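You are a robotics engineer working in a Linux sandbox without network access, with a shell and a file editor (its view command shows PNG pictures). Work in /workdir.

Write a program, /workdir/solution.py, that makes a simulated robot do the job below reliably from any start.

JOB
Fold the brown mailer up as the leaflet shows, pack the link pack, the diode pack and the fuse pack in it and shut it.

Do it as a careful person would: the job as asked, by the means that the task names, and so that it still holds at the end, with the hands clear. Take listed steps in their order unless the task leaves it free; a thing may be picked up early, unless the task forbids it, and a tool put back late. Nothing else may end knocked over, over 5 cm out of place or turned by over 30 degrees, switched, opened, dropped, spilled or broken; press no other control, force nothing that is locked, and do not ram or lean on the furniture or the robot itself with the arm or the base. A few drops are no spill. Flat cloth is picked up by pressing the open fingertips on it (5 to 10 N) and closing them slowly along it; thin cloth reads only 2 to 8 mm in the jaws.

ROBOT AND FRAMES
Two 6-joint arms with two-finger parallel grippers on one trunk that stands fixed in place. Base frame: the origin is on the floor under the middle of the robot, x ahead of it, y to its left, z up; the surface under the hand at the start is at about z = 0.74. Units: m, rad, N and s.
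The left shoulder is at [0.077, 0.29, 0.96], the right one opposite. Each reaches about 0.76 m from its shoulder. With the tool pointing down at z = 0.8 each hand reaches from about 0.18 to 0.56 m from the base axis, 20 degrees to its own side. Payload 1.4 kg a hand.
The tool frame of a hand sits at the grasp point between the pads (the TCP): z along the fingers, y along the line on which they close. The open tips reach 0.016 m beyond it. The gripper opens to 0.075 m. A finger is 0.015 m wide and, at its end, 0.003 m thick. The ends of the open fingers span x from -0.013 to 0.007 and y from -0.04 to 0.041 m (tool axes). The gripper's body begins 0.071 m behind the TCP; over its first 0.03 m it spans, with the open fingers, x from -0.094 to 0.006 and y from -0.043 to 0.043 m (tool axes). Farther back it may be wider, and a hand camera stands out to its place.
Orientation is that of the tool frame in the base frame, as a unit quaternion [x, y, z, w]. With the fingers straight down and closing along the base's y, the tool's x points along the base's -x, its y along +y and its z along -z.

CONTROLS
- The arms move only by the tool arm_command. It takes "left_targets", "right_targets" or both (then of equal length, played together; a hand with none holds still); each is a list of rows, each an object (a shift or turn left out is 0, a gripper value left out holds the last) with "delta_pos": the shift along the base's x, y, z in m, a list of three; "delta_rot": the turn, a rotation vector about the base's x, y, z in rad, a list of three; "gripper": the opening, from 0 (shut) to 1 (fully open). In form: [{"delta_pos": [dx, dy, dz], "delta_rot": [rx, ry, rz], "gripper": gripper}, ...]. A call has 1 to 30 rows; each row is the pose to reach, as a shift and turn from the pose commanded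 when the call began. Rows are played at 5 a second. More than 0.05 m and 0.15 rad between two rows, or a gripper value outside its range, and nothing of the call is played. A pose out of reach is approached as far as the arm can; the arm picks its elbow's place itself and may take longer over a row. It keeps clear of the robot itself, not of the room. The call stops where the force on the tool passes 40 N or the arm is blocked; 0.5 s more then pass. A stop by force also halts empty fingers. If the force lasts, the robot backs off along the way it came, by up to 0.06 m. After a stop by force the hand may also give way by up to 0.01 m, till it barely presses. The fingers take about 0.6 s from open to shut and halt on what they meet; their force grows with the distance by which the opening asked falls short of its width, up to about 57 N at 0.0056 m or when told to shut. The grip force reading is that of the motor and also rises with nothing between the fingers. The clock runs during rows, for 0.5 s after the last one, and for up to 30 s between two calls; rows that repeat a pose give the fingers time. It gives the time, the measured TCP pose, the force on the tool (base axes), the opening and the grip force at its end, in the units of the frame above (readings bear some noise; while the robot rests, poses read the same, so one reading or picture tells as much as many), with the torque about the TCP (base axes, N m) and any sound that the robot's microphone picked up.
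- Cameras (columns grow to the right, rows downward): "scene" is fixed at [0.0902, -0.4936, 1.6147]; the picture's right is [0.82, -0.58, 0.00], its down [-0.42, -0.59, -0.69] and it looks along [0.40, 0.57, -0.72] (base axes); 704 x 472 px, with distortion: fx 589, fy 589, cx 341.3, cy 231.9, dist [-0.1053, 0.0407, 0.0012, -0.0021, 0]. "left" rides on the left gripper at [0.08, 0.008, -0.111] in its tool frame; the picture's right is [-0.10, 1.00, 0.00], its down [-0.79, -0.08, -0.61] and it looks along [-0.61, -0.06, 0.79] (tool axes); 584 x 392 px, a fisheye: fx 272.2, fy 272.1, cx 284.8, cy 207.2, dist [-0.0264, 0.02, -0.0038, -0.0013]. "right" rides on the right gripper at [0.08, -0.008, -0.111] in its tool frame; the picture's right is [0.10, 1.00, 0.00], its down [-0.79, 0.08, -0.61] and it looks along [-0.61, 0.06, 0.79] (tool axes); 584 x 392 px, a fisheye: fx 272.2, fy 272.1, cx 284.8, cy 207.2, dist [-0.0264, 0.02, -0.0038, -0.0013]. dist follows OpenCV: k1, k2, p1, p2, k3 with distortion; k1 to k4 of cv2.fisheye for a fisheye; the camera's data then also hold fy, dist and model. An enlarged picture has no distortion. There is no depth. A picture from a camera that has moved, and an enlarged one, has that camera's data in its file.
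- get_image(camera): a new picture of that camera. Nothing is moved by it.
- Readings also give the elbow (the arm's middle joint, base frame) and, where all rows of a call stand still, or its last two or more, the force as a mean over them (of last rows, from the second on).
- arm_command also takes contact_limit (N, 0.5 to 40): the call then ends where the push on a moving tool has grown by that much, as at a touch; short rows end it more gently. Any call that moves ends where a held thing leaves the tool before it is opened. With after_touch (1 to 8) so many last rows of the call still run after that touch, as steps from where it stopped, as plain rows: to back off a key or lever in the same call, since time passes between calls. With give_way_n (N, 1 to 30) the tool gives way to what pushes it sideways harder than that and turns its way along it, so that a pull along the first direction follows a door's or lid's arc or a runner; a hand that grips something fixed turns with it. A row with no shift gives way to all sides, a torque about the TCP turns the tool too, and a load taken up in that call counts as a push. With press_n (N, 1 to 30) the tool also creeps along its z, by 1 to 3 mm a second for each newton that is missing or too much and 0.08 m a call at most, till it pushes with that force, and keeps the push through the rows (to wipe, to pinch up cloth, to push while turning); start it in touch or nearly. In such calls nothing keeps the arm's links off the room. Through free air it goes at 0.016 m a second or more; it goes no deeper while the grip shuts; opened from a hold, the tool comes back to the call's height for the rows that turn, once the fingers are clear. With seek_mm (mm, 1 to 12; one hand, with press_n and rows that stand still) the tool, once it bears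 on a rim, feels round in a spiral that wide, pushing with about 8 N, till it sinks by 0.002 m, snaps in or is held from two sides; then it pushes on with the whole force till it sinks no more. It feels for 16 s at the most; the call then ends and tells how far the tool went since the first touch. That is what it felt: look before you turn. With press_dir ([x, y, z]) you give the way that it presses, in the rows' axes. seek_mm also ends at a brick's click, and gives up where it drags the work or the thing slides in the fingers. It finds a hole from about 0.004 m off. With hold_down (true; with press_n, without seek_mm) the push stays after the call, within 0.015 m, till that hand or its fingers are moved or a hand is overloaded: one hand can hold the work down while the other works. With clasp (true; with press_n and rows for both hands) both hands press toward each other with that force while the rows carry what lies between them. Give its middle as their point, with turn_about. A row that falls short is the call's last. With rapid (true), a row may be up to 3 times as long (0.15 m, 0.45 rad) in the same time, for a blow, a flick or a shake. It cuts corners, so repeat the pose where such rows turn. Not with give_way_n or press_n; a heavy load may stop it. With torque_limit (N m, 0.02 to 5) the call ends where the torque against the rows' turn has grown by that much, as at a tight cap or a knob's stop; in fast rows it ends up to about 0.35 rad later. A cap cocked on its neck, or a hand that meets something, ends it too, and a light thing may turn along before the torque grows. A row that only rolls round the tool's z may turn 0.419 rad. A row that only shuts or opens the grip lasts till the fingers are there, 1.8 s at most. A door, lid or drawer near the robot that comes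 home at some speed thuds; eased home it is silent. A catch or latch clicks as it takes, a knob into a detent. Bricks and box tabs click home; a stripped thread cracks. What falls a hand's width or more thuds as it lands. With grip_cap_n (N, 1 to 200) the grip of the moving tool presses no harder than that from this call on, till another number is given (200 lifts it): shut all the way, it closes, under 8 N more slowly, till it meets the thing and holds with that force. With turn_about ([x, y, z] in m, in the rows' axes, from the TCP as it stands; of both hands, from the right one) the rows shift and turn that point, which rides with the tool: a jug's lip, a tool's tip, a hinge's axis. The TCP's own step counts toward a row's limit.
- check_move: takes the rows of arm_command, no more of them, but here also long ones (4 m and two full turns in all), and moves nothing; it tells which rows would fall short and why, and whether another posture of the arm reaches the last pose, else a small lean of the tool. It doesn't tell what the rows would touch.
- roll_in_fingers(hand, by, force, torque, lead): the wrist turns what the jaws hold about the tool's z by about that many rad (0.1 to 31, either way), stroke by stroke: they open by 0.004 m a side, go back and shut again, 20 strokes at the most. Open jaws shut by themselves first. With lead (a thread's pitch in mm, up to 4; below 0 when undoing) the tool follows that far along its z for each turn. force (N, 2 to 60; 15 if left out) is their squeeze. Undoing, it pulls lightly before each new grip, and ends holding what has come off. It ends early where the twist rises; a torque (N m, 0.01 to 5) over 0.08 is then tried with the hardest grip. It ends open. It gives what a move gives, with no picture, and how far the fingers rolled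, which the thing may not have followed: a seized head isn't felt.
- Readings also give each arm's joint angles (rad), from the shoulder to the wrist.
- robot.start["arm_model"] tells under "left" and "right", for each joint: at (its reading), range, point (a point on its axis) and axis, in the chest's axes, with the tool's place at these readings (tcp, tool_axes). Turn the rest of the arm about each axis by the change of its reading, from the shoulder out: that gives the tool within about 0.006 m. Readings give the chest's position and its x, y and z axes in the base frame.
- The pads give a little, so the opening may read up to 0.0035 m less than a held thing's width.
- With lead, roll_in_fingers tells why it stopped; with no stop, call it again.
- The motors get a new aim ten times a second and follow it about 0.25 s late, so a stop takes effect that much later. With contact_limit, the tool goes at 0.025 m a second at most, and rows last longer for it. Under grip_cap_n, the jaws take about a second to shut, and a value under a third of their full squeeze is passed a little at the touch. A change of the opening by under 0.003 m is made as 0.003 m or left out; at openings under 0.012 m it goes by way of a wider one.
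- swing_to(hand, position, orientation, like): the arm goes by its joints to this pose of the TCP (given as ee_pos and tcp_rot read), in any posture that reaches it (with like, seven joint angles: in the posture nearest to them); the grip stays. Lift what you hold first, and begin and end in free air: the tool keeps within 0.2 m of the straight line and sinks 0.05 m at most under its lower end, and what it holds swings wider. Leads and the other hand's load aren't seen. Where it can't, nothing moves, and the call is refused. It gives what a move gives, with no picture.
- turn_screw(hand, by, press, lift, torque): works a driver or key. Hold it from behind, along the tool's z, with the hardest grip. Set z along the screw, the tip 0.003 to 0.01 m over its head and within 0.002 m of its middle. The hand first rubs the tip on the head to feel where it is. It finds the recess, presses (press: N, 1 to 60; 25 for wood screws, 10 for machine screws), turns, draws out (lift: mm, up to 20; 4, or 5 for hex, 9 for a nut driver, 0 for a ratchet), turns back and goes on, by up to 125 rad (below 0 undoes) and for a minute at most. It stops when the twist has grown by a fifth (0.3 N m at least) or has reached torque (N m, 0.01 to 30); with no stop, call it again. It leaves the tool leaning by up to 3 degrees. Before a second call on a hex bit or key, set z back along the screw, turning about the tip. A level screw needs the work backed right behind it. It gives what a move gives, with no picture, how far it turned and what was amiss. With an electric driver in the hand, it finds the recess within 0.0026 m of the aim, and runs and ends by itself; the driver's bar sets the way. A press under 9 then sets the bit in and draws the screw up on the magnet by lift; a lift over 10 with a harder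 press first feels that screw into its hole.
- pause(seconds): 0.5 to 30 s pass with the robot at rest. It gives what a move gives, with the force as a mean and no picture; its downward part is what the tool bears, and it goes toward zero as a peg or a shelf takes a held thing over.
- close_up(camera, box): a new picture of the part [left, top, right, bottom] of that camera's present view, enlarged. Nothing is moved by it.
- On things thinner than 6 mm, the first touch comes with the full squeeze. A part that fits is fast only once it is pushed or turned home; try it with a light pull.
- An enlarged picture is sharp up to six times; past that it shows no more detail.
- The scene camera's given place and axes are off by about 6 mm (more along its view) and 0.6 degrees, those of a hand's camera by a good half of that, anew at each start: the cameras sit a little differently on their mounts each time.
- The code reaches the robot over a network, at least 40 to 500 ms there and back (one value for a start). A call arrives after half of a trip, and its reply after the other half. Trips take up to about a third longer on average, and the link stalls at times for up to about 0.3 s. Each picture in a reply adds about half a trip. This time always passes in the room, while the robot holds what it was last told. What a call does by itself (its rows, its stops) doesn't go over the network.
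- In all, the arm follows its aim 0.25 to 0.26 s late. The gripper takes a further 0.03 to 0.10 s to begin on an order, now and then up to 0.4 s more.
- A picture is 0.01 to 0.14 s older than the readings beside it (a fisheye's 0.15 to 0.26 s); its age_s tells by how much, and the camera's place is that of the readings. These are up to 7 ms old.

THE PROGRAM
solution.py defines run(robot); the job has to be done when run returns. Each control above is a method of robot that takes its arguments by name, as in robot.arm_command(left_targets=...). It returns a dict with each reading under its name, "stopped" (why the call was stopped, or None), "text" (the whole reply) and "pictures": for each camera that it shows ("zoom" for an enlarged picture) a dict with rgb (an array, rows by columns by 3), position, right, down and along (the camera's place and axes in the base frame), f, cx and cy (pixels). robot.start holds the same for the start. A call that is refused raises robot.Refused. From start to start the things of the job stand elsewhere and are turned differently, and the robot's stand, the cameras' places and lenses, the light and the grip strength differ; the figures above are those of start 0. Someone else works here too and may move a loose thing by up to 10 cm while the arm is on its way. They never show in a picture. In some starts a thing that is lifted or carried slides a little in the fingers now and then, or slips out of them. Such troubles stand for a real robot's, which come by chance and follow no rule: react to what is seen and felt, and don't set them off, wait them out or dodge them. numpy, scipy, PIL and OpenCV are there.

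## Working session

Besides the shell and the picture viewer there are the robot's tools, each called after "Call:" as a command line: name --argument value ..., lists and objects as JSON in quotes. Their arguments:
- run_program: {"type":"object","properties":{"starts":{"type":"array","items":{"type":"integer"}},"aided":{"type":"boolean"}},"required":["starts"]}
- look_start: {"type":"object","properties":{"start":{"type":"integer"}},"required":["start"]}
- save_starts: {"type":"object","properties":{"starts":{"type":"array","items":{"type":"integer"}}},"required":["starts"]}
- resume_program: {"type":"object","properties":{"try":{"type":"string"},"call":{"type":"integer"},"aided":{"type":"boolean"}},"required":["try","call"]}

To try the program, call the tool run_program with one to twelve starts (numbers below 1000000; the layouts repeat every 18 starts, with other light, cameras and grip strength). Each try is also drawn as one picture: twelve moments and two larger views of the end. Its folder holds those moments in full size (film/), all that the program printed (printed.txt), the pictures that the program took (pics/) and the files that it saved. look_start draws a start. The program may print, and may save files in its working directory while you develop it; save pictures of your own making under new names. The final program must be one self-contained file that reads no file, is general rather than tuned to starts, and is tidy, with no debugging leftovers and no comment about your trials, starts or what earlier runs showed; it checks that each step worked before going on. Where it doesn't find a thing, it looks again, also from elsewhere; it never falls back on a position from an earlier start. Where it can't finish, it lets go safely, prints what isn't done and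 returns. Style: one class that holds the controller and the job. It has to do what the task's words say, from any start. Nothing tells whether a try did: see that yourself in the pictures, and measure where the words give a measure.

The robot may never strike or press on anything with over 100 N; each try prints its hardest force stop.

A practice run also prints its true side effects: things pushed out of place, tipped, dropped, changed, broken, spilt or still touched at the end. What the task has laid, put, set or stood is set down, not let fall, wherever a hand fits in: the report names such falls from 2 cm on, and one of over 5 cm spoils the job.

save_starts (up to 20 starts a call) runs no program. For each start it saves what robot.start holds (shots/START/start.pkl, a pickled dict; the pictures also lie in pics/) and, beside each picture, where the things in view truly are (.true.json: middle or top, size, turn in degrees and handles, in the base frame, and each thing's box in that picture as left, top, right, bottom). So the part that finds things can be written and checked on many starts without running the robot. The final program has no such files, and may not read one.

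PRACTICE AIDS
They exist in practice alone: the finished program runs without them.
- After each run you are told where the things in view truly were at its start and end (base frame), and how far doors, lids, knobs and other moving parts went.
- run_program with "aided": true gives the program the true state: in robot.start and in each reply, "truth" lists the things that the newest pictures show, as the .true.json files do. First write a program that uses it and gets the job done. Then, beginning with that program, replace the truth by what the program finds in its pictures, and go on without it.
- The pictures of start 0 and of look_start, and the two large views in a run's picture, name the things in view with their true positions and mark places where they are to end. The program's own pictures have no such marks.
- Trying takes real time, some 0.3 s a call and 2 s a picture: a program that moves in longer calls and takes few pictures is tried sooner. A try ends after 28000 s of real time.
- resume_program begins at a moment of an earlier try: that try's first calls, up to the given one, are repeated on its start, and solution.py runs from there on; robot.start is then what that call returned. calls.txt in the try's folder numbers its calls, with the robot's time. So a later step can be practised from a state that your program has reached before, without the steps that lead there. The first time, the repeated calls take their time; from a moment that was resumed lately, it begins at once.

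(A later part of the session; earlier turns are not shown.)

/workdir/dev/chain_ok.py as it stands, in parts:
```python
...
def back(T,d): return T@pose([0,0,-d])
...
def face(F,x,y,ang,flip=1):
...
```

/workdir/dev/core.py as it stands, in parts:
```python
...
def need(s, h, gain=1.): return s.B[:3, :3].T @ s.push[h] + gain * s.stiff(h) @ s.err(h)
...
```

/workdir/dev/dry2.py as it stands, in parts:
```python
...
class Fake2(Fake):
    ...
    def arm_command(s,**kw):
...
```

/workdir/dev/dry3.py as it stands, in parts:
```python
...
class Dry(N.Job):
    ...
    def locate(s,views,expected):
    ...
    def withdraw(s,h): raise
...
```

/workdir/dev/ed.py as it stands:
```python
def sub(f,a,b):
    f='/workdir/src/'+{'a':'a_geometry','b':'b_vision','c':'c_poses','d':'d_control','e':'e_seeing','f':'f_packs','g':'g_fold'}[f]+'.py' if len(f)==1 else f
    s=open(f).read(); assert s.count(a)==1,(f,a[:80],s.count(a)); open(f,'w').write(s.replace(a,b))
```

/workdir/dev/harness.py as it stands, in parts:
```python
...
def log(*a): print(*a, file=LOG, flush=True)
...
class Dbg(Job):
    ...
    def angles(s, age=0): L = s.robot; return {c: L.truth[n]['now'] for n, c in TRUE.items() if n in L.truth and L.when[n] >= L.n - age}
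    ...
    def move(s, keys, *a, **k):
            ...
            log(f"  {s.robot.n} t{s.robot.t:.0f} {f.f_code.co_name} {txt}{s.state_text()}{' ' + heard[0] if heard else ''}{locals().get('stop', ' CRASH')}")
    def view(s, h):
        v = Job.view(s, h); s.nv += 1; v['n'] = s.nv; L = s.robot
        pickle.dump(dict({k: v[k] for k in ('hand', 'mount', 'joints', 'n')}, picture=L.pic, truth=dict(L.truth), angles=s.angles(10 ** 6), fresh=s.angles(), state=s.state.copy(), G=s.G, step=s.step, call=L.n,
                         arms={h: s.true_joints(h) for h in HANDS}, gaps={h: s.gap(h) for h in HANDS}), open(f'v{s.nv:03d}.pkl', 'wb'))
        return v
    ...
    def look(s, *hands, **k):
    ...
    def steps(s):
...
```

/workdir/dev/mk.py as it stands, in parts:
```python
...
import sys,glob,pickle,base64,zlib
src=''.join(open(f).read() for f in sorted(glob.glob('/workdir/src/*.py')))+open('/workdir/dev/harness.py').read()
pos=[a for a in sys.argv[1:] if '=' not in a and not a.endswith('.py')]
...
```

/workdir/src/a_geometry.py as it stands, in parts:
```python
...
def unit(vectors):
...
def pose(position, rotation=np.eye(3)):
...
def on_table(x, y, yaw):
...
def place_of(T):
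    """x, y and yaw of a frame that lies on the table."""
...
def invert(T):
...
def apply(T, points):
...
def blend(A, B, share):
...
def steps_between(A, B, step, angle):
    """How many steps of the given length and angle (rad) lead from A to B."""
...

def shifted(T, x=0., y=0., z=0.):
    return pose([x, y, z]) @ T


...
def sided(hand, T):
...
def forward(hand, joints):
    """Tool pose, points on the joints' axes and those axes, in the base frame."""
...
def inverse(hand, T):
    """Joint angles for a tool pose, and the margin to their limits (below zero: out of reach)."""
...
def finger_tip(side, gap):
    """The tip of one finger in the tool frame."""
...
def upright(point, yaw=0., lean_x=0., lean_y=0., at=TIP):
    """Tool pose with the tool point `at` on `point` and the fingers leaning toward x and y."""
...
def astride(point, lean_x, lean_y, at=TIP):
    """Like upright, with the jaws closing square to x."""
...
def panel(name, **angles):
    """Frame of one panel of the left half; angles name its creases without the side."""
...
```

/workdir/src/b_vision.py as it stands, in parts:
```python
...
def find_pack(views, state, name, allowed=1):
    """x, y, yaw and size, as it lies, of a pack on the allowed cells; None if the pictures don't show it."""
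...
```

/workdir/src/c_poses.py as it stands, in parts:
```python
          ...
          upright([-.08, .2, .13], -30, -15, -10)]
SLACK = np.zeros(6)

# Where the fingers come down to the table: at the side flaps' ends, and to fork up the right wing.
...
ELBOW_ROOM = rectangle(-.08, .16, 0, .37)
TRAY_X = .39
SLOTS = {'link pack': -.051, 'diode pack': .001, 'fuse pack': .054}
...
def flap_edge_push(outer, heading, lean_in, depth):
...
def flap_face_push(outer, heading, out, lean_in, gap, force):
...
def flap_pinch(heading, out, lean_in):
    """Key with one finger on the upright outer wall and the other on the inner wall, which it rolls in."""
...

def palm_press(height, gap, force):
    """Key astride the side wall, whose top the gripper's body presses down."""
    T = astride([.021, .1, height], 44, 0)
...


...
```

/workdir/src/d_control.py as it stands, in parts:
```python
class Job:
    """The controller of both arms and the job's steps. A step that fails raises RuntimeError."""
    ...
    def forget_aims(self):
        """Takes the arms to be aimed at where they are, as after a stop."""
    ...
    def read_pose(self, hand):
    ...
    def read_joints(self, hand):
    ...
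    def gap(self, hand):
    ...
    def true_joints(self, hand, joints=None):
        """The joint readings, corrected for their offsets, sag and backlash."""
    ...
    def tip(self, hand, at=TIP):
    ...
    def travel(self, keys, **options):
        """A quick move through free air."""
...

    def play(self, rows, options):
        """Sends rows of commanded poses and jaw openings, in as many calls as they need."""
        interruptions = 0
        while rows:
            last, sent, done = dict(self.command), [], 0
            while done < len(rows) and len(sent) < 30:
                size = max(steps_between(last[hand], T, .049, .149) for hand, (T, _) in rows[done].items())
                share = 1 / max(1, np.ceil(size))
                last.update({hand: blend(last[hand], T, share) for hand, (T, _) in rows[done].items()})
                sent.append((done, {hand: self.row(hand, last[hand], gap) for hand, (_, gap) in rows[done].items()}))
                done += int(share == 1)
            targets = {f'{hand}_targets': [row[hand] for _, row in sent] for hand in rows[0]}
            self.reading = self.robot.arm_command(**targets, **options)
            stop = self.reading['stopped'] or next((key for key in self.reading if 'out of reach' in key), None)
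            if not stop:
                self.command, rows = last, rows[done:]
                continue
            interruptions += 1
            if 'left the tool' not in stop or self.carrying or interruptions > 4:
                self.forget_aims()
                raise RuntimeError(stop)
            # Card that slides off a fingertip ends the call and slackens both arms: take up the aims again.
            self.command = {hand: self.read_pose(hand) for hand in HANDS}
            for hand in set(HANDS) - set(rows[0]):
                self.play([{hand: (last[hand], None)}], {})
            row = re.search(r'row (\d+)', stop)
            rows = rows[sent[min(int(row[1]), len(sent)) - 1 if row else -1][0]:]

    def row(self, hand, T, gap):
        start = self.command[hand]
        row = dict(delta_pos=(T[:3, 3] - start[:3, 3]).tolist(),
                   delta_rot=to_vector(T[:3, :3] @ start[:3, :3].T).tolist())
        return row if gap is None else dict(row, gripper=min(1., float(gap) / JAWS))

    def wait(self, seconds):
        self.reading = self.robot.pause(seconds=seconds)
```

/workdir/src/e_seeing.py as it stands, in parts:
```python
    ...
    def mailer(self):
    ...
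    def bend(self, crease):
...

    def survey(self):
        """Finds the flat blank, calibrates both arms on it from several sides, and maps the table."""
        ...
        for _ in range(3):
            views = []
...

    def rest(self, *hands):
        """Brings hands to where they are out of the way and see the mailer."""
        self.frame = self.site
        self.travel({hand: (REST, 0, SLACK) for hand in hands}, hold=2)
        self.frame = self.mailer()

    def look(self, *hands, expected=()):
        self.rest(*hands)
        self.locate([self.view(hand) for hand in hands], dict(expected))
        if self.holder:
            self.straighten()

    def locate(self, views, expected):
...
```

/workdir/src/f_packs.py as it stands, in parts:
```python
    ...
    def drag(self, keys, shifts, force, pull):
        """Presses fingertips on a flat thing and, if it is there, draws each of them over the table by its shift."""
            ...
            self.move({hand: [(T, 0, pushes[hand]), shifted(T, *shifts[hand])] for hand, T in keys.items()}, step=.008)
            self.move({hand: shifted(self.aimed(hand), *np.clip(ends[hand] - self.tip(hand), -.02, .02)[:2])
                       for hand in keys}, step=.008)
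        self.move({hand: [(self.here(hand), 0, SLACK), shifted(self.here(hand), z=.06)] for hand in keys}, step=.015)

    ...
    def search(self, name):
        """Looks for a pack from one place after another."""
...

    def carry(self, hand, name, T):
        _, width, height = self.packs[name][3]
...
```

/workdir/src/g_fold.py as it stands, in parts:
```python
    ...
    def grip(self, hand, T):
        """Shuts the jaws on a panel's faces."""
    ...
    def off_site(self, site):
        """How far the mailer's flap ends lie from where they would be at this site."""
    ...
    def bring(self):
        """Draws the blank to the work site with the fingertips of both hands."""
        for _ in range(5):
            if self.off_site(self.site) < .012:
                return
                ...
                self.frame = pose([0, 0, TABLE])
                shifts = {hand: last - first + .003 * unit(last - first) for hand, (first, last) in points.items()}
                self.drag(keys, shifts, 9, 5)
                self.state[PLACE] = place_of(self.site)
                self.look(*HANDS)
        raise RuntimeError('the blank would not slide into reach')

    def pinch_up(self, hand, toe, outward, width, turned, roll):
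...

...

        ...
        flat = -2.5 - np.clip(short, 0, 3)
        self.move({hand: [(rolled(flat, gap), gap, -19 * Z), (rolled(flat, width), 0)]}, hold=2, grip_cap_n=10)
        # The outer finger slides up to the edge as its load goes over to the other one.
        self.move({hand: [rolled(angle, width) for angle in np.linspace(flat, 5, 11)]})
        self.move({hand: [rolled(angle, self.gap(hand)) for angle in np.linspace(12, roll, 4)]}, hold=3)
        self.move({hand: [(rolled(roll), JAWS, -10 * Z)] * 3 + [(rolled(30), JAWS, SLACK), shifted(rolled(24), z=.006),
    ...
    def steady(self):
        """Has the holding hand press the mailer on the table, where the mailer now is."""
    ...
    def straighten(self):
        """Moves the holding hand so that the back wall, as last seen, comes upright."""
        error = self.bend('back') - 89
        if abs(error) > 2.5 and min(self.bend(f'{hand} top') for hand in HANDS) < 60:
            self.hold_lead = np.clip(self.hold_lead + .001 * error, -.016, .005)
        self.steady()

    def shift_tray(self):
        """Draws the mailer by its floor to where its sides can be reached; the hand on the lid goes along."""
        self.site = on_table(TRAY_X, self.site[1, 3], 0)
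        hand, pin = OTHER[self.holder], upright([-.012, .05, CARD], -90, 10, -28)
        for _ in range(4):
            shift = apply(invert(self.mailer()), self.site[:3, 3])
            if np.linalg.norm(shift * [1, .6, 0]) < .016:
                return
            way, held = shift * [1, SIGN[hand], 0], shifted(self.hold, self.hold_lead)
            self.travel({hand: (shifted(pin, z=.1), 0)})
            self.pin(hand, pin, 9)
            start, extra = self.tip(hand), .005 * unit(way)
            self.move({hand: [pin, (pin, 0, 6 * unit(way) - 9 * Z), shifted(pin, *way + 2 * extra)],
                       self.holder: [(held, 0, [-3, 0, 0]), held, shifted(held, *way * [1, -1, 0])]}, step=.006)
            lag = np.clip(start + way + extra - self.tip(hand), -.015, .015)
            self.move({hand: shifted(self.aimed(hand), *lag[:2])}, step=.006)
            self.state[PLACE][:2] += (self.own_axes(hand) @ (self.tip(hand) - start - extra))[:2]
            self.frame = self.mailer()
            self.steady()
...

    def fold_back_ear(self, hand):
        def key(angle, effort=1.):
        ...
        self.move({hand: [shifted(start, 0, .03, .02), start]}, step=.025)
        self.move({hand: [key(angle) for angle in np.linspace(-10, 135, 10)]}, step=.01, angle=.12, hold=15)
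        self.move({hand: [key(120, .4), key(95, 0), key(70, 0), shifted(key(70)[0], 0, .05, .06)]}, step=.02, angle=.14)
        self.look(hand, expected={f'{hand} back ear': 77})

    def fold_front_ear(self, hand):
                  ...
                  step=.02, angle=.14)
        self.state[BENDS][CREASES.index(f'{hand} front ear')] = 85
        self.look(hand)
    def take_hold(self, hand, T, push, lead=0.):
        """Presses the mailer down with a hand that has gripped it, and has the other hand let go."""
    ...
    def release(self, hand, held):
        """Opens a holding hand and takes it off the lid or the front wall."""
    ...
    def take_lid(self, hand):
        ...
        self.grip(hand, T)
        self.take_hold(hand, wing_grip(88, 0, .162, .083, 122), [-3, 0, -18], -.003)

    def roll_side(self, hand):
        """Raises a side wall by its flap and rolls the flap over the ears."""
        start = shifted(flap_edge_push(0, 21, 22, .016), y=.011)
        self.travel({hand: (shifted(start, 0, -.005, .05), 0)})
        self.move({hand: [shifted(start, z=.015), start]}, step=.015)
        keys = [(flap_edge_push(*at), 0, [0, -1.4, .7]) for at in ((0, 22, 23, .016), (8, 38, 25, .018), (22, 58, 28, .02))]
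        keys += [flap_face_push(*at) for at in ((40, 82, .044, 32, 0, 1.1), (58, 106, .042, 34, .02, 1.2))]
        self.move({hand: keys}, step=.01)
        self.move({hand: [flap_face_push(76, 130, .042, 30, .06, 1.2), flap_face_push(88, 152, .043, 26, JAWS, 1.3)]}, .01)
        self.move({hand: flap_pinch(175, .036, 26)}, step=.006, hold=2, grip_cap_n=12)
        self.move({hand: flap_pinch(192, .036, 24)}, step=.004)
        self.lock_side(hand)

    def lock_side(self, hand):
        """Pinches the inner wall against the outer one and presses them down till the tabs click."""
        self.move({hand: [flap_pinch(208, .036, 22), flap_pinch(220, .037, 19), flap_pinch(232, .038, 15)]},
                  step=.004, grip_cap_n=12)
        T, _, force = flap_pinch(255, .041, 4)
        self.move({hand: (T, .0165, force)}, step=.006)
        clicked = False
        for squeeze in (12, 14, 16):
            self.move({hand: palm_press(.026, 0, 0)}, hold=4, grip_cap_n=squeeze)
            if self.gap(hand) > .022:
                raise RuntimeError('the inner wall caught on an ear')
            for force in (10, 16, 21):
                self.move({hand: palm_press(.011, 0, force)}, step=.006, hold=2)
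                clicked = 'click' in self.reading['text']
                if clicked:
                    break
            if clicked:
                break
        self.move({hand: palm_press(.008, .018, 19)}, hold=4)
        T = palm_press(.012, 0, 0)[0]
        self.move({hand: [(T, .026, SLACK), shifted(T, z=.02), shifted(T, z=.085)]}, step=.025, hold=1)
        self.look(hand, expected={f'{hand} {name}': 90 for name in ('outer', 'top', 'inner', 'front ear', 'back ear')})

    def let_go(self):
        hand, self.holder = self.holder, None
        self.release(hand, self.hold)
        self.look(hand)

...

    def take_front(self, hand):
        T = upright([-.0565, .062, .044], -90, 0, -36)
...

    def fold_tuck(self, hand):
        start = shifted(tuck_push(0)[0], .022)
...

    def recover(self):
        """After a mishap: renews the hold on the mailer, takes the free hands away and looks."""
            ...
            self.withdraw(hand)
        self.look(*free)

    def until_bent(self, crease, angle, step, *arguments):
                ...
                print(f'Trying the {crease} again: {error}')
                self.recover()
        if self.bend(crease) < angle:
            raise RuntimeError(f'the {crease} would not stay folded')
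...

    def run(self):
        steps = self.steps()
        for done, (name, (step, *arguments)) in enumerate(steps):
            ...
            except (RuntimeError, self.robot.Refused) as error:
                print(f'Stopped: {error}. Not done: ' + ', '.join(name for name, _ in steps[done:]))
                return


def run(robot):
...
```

```bash
cd /workdir; python3 - <<'E'
import sys; sys.path.insert(0,'dev')
from ed import sub
sub('a','''def shifted(T,''','''def moved_alike(T, A, B):
    """A pose, shifted and turned as much as it takes to get from A to B."""
    return pose(T[:3, 3] + B[:3, 3] - A[:3, 3], B[:3, :3] @ A[:3, :3].T @ T[:3, :3])


def shifted(T,''')
s=open('src/d_control.py').read()
a=s.index("    def play(self"); b=s.index("    def row(self")
s=s[:a]+'''    def play(self, rows, options):
        """Sends rows of commanded poses and jaw openings, in as many calls as they need.

        Card that slides off a fingertip slackens both arms, and ends the call if one is running. The aims are then
        taken up again.
        """
        interruptions = 0
        while rows:
            last, sent, done = dict(self.command), [], 0
            while done < len(rows) and len(sent) < 30:
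                size = max(steps_between(last[hand], T, .049, .149) for hand, (T, _) in rows[done].items())
                share = 1 / max(1, np.ceil(size))
                last.update({hand: blend(last[hand], T, share) for hand, (T, _) in rows[done].items()})
                sent.append((done, {hand: self.row(hand, last[hand], gap) for hand, (_, gap) in rows[done].items()}))
                done += int(share == 1)
            if_slack = {hand: moved_alike(self.read_pose(hand), self.command[hand], last[hand]) for hand in HANDS}
            targets = {f'{hand}_targets': [row[hand] for _, row in sent] for hand in rows[0]}
            self.reading = self.robot.arm_command(**targets, **options)
            stop = self.reading['stopped']
            if not stop:
                self.command, rows = last, rows[done:]
                if self.misfit(last) > self.misfit(if_slack) + .04:
                    self.command = if_slack
                    self.play([{hand: (T, None) for hand, T in last.items()}], {})
                continue
            interruptions += 1
            if 'left the tool' not in stop or self.carrying or interruptions > 4:
                self.forget_aims()
                raise RuntimeError(stop)
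            self.command = {hand: self.read_pose(hand) for hand in HANDS}
            for hand in set(HANDS) - set(rows[0]):
                self.play([{hand: (last[hand], None)}], {})
            row = re.search(r'row (\\d+)', stop)
            rows = rows[sent[min(int(row[1]), len(sent)) - 1 if row else -1][0]:]

    def misfit(self, commands):
        """How badly (rad) the torques of the arms' big motors fit these commanded poses."""
        total = 0
        for hand, command in commands.items():
            joints = self.read_joints(hand)
            T, points, axes = forward(hand, joints)
            torque = (np.cross(axes, T[:3, 3] - points) @ self.reading[f'{hand}_contact_force']
                      + axes @ self.reading[f'{hand}_wrist_torque'])
            total += np.linalg.norm((inverse(hand, command)[0] - joints + torque / SERVO + 3 * BIAS)[:3])
        return total

'''+s[b:]
open('src/d_control.py','w').write(s)
sub('e','''        self.travel({hand: (REST, 0, SLACK) for hand in hands}, hold=2)
        self.frame = self.mailer()
''','''        self.travel({hand: (REST, 0, SLACK) for hand in hands}, hold=2)
        for hand in hands:
            aimed, here = (forward(hand, joints)[0] for joints in (self.aim[hand], self.true_joints(hand)))
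            if steps_between(shifted(aimed, z=.004), here, .009, .08) > 1:
                # In free air, such an error means that an earlier command fell short.
                self.command[hand] = moved_alike(self.command[hand], shifted(aimed, z=.004), here)
                self.travel({hand: REST}, hold=2)
        self.frame = self.mailer()
''')
sub('f','''            self.move({hand: shifted(self.aimed(hand), *np.clip(ends[hand] - self.tip(hand), -.02, .02)[:2])
                       for hand in keys}, step=.008)
''','''            for _ in range(2):
                self.move({hand: shifted(self.aimed(hand), *np.clip(ends[hand] - self.tip(hand), -.015, .015)[:2])
                           for hand in keys}, step=.008)
''')
sub('g','''                shifts = {hand: last - first + .003 * unit(last - first) for hand, (first, last) in points.items()}
                self.drag(keys, shifts, 9, 5)
''','''                self.drag(keys, {hand: last - first for hand, (first, last) in points.items()}, 9, 2.5)
''')
sub('g','''        raise RuntimeError('the blank would not slide into reach')''','''        if self.off_site(self.site) > .022:
            raise RuntimeError('the blank would not slide into reach')''')
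sub('g',"for _ in range(5):\n            if self.off_site(self.site) < .012:","for attempt in range(6):\n            if self.off_site(self.site) < .011 + .002 * attempt:")
sub('g',"gap, -19 * Z)","gap, -18 * Z)")
sub('g',"for angle in np.linspace(12, roll, 4)]}, hold=3)","for angle in np.linspace(12, roll, 4)]}, hold=3, grip_cap_n=15)")
sub('g','''        error = self.bend('back') - 89
        if abs(error) > 2.5 and''','''        error = self.bend('back') - 87.5
        if abs(error) > 1.5 and''')
sub('g',"self.hold_lead + .001 * error, -.016, .005)","self.hold_lead + .0008 * error, -.016, .006)")
sub('g',"[-3, 0, -18], -.003)","[-3, 0, -18], -.001)")
s=open('src/g_fold.py').read()
a=s.index("    def shift_tray"); b=s.index("    def fold_back_ear")
s=s[:a]+'''    def shift_tray(self):
        """Carries the mailer, by its lid and its front wall, to where its sides can be reached."""
        self.site = on_table(TRAY_X, self.site[1, 3], 0)
        holder, hand = self.holder, OTHER[self.holder]
        for attempt in range(3):
            if self.off_site(self.site) < .016 + .004 * attempt:
                return
            T, held = self.grip_front(hand), shifted(self.hold, self.hold_lead)
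            way = invert(self.mailer()) @ shifted(self.site, .003)
            self.move({hand: [(T, 0, [3, 0, -1]), sided(hand, way) @ T],
                       holder: [(held, 0, [-3, 0, -4]), sided(holder, way) @ held]}, step=.008, hold=1)
            self.state[PLACE] = place_of(self.site)
            self.frame = self.mailer()
            self.steady()
            self.release(hand, T)
            self.look(hand)

'''+s[b:]
a=s.index("    def take_front"); b=s.index("    def fold_tuck")
s=s[:a]+'''    def grip_front(self, hand):
        T = panel('front', front=self.bend('front')) @ invert(panel('front', front=90)) @ FRONT_HOLD
        self.travel({hand: (shifted(T, z=.06), .034)})
        self.move({hand: T}, step=.02)
        self.grip(hand, T)
        return T

    def take_front(self, hand):
        self.take_hold(hand, self.grip_front(hand), [0, 0, -8])

'''+s[b:]
a=s.index("    def roll_side"); b=s.index("    def let_go")
s=s[:a]+'''    def roll_side(self, hand):
        """Raises a side wall, from wherever it stands, rolls its flap over the ears and locks it."""
        outer = self.bend(f'{hand} outer')
        heading = outer + self.bend(f'{hand} top') + self.bend(f'{hand} inner')
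        if heading < 125:
            self.push_flap(hand, outer, heading)
        else:
            self.push_outer_wall(hand)
        self.lock_side(hand)

    def push_flap(self, hand, outer, heading):
        """Raises a side wall by its flap, first by the flap's edge and then on its face."""
        def ahead(path):
            return [(max(outer, at[0]), *at[1:]) for at in path if at[1] > heading - 4]

        if heading < 60:
            start = flap_edge_push(outer, heading, np.interp(heading, [22, 58], [22, 28]), .016)
        else:
            start = flap_face_push(outer, heading, .044, 32, 0, 0)[0]
        start = shifted(start, y=.011 + .0001 * heading * (heading > 30))
        self.travel({hand: (shifted(start, 0, -.005 * (heading < 30), .05), 0)})
        self.move({hand: [shifted(start, z=.015), start]}, step=.015)
        keys = [(flap_edge_push(*at), 0, [0, -1.4, .7])
                for at in ahead([(0, 22, 23, .016), (8, 38, 25, .018), (22, 58, 28, .02)])]
        keys += [flap_face_push(*at) for at in ahead([(40, 82, .044, 32, 0, 1.1), (58, 106, .042, 34, .02, 1.2)])]
        if keys:
            self.move({hand: keys}, step=.01)
            if (self.tip(hand) - apply(self.aimed(hand), TIP))[1] > .008:
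                # The wall bears on an ear's corner: leaning the back wall out lifts the corner.
                self.hold_lead += .003
                self.steady()
        self.move({hand: [flap_face_push(76, 130, .042, 30, .06, 1.2), flap_face_push(88, 152, .043, 26, JAWS, 1.3)]}, .01)
        self.move({hand: flap_pinch(175, .036, 26)}, step=.006, hold=2, grip_cap_n=12)
        self.move({hand: flap_pinch(192, .036, 24)}, step=.004)

    def push_outer_wall(self, hand):
        """Stands up a side wall that has sprung back, with the inner finger over its bent flap."""
        def key(y, z, gap, force):
            return astride([.021, y, z], 44, -30, finger_tip(-1, gap)), gap, -force * Y

        self.travel({hand: key(.125, .14, JAWS, 0)})
        self.move({hand: [key(.125, .092, JAWS, 0), key(.115, .082, JAWS, 0)]}, step=.025)
        self.move({hand: [key(.085, .08, JAWS, 1), key(.055, .083, JAWS, 2.5), key(.072, .074, .044, 3.5)]},
                  step=.006, hold=2, grip_cap_n=12)

    def lock_side(self, hand):
        """Pinches the inner wall against the outer one and presses them down till the tabs click."""
        self.move({hand: [flap_pinch(208, .036, 22), flap_pinch(220, .037, 19), flap_pinch(232, .038, 15)]}, step=.004)
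        T, _, force = flap_pinch(255, .041, 4)
        self.move({hand: (T, .0165, force)}, step=.006)
        self.move({hand: palm_press(.026, 0, 0)}, hold=4)
        if not .006 < self.gap(hand) < .022:
            raise RuntimeError('the inner wall did not come down inside the ears')
        # A light squeeze lets the pads slide, so that the gripper's body bears on the wall.
        for force, squeeze in ((10, 7), (16, 6), (21, 6), (21, 3.5), (21, 11), (23, 5)):
            self.move({hand: palm_press(.011, 0, force)}, step=.006, hold=3, grip_cap_n=squeeze)
            if 'click' in self.reading['text']:
                break
        self.move({hand: palm_press(.008, .018, 19)}, hold=4, grip_cap_n=20)
        T = palm_press(.012, 0, 0)[0]
        self.move({hand: [(T, .026, SLACK), shifted(T, z=.02), shifted(T, z=.085)]}, step=.025, hold=1)
        self.state[BENDS][[CREASES.index(f'{hand} {name} ear') for name in ('front', 'back')]] = 88
        self.state[BENDS][[CREASES.index(f'{hand} {name}') for name in ('outer', 'top', 'inner')]] = 50, 40, 72
        self.look(hand, expected={f'{hand} {name}': 90 for name in ('outer', 'top', 'inner')})

'''+s[b:]
open('src/g_fold.py','w').write(s)
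sub('c',"SLACK = np.zeros(6)\n","FRONT_HOLD = upright([-.0565, .062, .044], -90, 0, -36)\nSLACK = np.zeros(6)\n")
sub('g',"np.linspace(-10, 135, 10)","np.linspace(-10, 140, 10)")
sub('g',"expected={f'{hand} back ear': 77}","expected={f'{hand} back ear': 84}")
sub('c',"TRAY_X = .39","TRAY_X = .395")
sub('dev/harness.py',"    def view(s, h):","""    def misfit(s, c):
        m = Job.misfit(s, c); s.mf = getattr(s, 'mf', [])[-1:] + [m]; s.mn = getattr(s, 'mn', 0) + 1
        if s.mn % 2 == 0 and (s.mf[0] > .075 or s.mf[0] > s.mf[1] + .015): log('  MISFIT', s.robot.n, np.round(s.mf, 3))
        return m
    def view(s, h):""")
E
cat dev/dry3.py | head -60
```

```text
"""dry3.py LAYOUT [x y [trayx]] : dry run of src/*.py with stubbed vision"""
import glob,pickle
exec(open('/workdir/dev/dry2.py').read().split("\nif __name__")[0])
ns={}; exec(''.join(open(f).read() for f in sorted(glob.glob('/workdir/src/*.py'))),ns); N=type('N',(),{k:staticmethod(v) if callable(v) and not isinstance(v,type) else v for k,v in ns.items() if not k.startswith('__')})
class Dry(N.Job):
    def __init__(s,f,place=None): s.f=f; s.aims=[]; s.opening={h:1 for h in HANDS}; s.fixed=place; s.rec=[]; s.fakegap=None; N.Job.__init__(s,f)
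    def servo_pose(s,h,q,w): s.aims.append((h,q)); s.rec.append((s.f.step,h,q,w)); return N.Job.servo_pose(s,h,q,w)
    def play(s,rows,options):
        A=[]; it=iter(s.aims)
        for row in rows:
            for h,(T,g) in row.items():
                if g is not None: s.opening[h]=min(1,g/.075)
                a=next(it,None)
                if a: A.append((*a,s.opening[h]))
        s.aims=[]; fr=s.frame; s.frame=s.mailer(); quick=len(A)>0 and getattr(s,'intravel',False)
        s.f.look(s,A[::2]+A[1::2][-1:] if len(rows[0])==1 else A,{c:s.bend(c) for c in N.CREASES} if quick else None); s.frame=fr
        N.Job.play(s,rows,options); s.reading['text']='click'
    def travel(s,*a,**k): s.intravel=True; N.Job.travel(s,*a,**k); s.intravel=False
    def gap(s,h): return s.fakegap or (.064 if s.f.step.startswith('lift') else .002)
    def view(s,h): return None
    def locate(s,views,expected):
        for c,a in expected.items(): s.state[N.BENDS][N.CREASES.index(c)]=a[0] if isinstance(a,tuple) else a
        if s.f.step.startswith('shift'): s.state[N.PLACE]=N.place_of(s.site)
        s.frame=s.mailer()
    def survey(s):
        T={t['name']:t for t in s.f.truth}; m=T['brown mailer']; s.state[N.PLACE]=[*m['centre'][:2],m['yaw']+90]
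        for x,y,z,*t in N.SURVEY: N.Job.travel(s,{h:(N.upright([x,y,z],*t),0) for h in HANDS})
        s.true={n:[*T[n]['centre'][:2],T[n]['yaw'],N.PACKS[n][0]] for n in N.PACKS}; s.packs=dict(s.true); ns['find_pack']=lambda v,st,n,*a:s.true[n]
        G=N.GRID; y0=m['centre'][1]; s.obstacles=((G[...,0]<.2)|(G[...,1]>y0+.39)|((G[...,0]>max(.63,m['centre'][0]+.305))&(abs(G[...,1]-y0)<.2))|((G[...,1]<y0-.345)&(G[...,0]>.27)&(G[...,0]<.56)&(G[...,1]>y0-.36))|((G[...,1]<y0-.42)&(G[...,0]>.62))).astype(np.float32)
        s.walls=N.grown(cv2.erode(s.obstacles*(G[...,0]>.25),np.ones((11,11))),.06)
        if s.fixed:
            s.state[N.PLACE]=[*s.fixed[:2],0]; s.frame=s.site=s.mailer(); s.walls*=0
            for n,p in zip(N.PACKS,((.45,-.25),(.4,-.27),(.45,.33))): s.packs[n]=s.true[n]=[*p,0,N.PACKS[n][0]]
    def clear_site(s):
        if not s.fixed: N.Job.clear_site(s); print('  site',s.site[:2,3].round(3))
    def slide(s,name,hand,press,shift):
        print('  slide',name,np.round(s.true[name][:3],2),np.round(shift,3),hand,'lean',round(np.degrees(np.arccos(-press[2,2])))); N.Job.slide(s,name,hand,press,shift)
        s.packs[name]=s.true[name]=[s.true[name][0]+shift[0],s.true[name][1]+shift[1],*s.true[name][2:]]
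    def carry(s,hand,name,T):
        s.fakegap=s.packs[name][3][1]; N.Job.carry(s,hand,name,T); s.fakegap=None; s.packs[name]=s.true[name]=[*ap(s.mailer(),[.007,N.SLOTS[name],0])[:2],0,N.PACKS[name][0]]
    def withdraw(s,h): raise
def dry(n,place=None,quiet=False,only=None):
    f=Fake2(n,quiet); j=Dry(f,place)
    if place and len(place)>2: ns['TRAY_X']=place[2]
    for name,(step,*a) in j.steps():
        f.step=name
        if only and not only(name,j): continue
        try: step(*a)
        except (RuntimeError,TypeError) as e: f.say('ERROR '+str(e),0)
    return f,j
if __name__=='__main__':
    f,j=dry(int(sys.argv[1]),[float(a) for a in sys.argv[2:]]); print('t',round(f.t),'calls',f.calls); pickle.dump(j.rec,open('/tmp/rec.pkl','wb'))
```

```bash
cd /workdir; python3 - <<'E'
import sys; sys.path.insert(0,'dev')
from ed import sub
sub('g','''        self.state[BENDS][[CREASES.index(f'{hand} {name} ear') for name in ('front', 'back')]] = 88
        self.state[BENDS][[CREASES.index(f'{hand} {name}') for name in ('outer', 'top', 'inner')]] = 50, 40, 72
        self.look(hand, expected={f'{hand} {name}': 90 for name in ('outer', 'top', 'inner')})
''','''        self.assume({f'{hand} front ear': 88, f'{hand} back ear': 88, **sprung_side(hand)})
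        self.look(hand, expected=dict.fromkeys(sprung_side(hand), 90))
''')
sub('g',"self.state[BENDS][CREASES.index(f'{hand} front ear')] = 85","self.assume({f'{hand} front ear': 85})")
sub('e','''    def survey(self):''','''    def assume(self, angles):
        self.state[BENDS][[CREASES.index(crease) for crease in angles]] = list(angles.values())

    def survey(self):''')
sub('c','''def palm_press(''','''def sprung_side(hand):
    """Angles to which a rolled side wall springs back if it has not locked."""
    return {f'{hand} outer': 50, f'{hand} top': 40, f'{hand} inner': 72}


def palm_press(''')
sub('g','''    def recover(self):''','''    def recover(self, expected=()):''')
sub('g','''        self.look(*free)
''','''        self.look(*free, expected=expected)
''')
sub('g','''                self.recover()
''','''                self.recover(sprung_side(crease.split()[0]) if crease.endswith('top') else {crease: angle + 15})
''')
sub('dev/dry3.py',"else .002)","else .009 if s.f.step.endswith('side') else .002)\n    def misfit(s,c): return 0\n    def rest(s,*hands): s.frame=s.site; s.travel({h:(N.REST,0,N.SLACK) for h in hands},hold=2); s.frame=s.mailer()")
E
for t in .385 .395 .405 .415; do echo $t; python3 dev/dry3.py 0 .375 .06 $t; done;  python3 dev/dry3.py 0 .34 .09; python3 dev/dry3.py 0 .38 .01; python3 dev/dry3.py 0 .38 .09
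```

```text
.385
  !! raise the front call 42 table left -5.65 row 3/7
  !! take lid left call 64 table right -2.21 row 0/6
  !! left wing call 199 elbow left -0.0153 row 1/3
t 572 calls 215
.395
  !! raise the front call 42 table left -5.65 row 3/7
  !! take lid left call 64 table right -2.21 row 0/6
t 589 calls 223
.405
  !! raise the front call 42 table left -5.65 row 3/7
  !! take lid left call 64 table right -2.21 row 0/6
t 590 calls 223
.415
  !! raise the front call 42 table left -5.65 row 3/7
  !! take lid left call 64 table right -2.21 row 0/6
t 590 calls 223
  !! left wing call 208 wall -2.03 row 6/7
t 591 calls 223
  !! raise the front call 42 table left -14.3 row 3/7
t 572 calls 215
  !! raise the front call 42 table left -3.28 row 3/7
  !! take lid left call 64 table right -5.33 row 1/6
  !! left wing call 199 elbow left -0.00187 row 1/3
  !! left wing call 200 wall -3.27 row 6/7
t 572 calls 215
```

```bash
cd /workdir; sed -i 's/^TRAY_X = .395/TRAY_X = .4/' src/c_poses.py; grep -n "table" dev/dry2.py | cut -c1-330
```

```text
30:            parts=armparts(h,q,g); low('table '+h,1000*(np.vstack(parts[4:-2])[32:,2].min()-.74)-12,i); low('elbow '+h,2.7-q[2],i)
```

```bash
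cd /workdir; python3 - <<'E'
import sys; sys.path.insert(0,'dev')
from ed import sub
s=open('src/f_packs.py').read()
a=s.index("    def carry(self")
s=s[:a]+'''    def holds_pack(self, hand):
        return .012 < self.gap(hand) < .052

    def carry(self, hand, name, T):
        """Takes a pack and lays it in the tray; if that fails time and again, it is put back."""
        frame = self.frame
        self.move({hand: [shifted(T, z=.03), shifted(T, z=.012), shifted(T, z=.005), T]}, step=.02)
        self.move({hand: (T, 0)}, hold=4, grip_cap_n=22)
        for _ in range(3):
            if not self.holds_pack(hand):
                raise RuntimeError('the pack is not in the grip')
            try:
                return self.lay_in(hand, name)
            except RuntimeError:
                self.wait(1)
        self.frame = frame
        self.travel({hand: [shifted(self.here(hand), z=.08), shifted(T, z=.1)]})
        self.move({hand: [shifted(T, z=.012), shifted(T, z=.004)]}, step=.02)
        raise RuntimeError('the pack would not go in')

    def lay_in(self, hand, name):
        y = SIGN[hand] * SLOTS[name]
        end = astride([.007, y, .0125 + .076 * abs(y)], 33, 190 * y)
        self.carrying, self.frame = True, self.mailer()
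        T = self.here(hand)
        self.move({hand: shifted(T, z=.04)}, step=.02)
        self.travel({hand: [shifted(T, z=max(.04, .1 - self.tip(hand)[2] + .04)), shifted(end, -.05, .2 - y, .095)]})
        self.locate([self.view(OTHER[hand])], {})
        if not self.holds_pack(hand):
            raise RuntimeError('the pack has slipped out')
        self.travel({hand: shifted(end, -.03, -.3 * y, .095)})
        self.move({hand: [shifted(end, -.008, -.25 * y, .075), shifted(end, 0, -.15 * y, .025), shifted(end, z=.008),
                          end]}, step=.02, hold=1)
        self.carrying = False
        self.move({hand: (end, self.gap(hand) + .009)}, hold=2)
        self.move({hand: [shifted(end, z=.02), shifted(end, -.008, -.25 * y, .07), shifted(end, -.035, -.3 * y, .11)]},
                  step=.025)
        self.travel({hand: (SEARCH[0], JAWS)}, hold=2)
        self.packs[name] = find_pack([self.view(hand)], self.state, name)
'''
s=s.replace("shifted(T, z=max(.04, .1 - self.tip(hand)[2] + .04))","shifted(T, z=max(.04, .095 - apply(T, TIP)[2]))")
open('src/f_packs.py','w').write(s)
sub('g','''    def run(self):
''','''    def stand_down(self):
        """Lets go of whatever the hands hold and takes them out of the way."""
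        self.carrying, self.frame = False, self.mailer()
        for hand in sorted(HANDS, key=lambda hand: hand == self.holder):
            try:
                self.withdraw(hand)
                self.rest(hand)
            except (RuntimeError, self.robot.Refused) as error:
                print(f'The {hand} hand is not clear: {error}')

    def run(self):
''')
sub('g','''for name, _ in steps[done:]))
                return
''','''for name, _ in steps[done:]))
                self.stand_down()
                return
''')
sub('dev/dry3.py',"    def withdraw(s,h): raise","    def withdraw(s,h): raise\n    def wait(s,t):\n        if t==1: raise\n        N.Job.wait(s,t)")
E
python3 dev/dry3.py 0; python3 dev/dry3.py 7;  python3 dev/mk.py
```

```text
  slide diode pack [ 0.61 -0.18 57.  ] [ 0.    -0.056] right lean 20
  !! make room call 8 limit right 0.00026 
  site [0.368 0.065]
  !! raise the front call 50 table left -3.26 row 3/7
  !! take lid left call 72 table right -1.86 row 0/6
t 618 calls 234
  slide link pack [  0.49  -0.14 161.  ] [ 0.2   -0.032] right lean 38
  site [0.38 0.09]
  !! bring the blank call 12 limit right -0.00333 
  !! bring the blank call 13 limit right -0.00352 
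  !! bring the blank call 14 limit right -0.00383 
  !! raise the front call 50 table left -3.22 row 3/7
  !! take lid left call 72 table right -3.65 row 0/6
  slide link pack [  0.69  -0.17 161.  ] [-0.032 -0.024] right lean 38
  !! pack the link pack call 153 limit right -0.00277 
  !! pack the link pack call 157 limit right -0.00394 
  !! pack the link pack call 161 limit right 0.0198 
  !! pack the diode pack call 167 ERROR the diode pack could not be packed 0 
  !! left wing call 212 wall -1.64 row 6/7
t 603 calls 227
```

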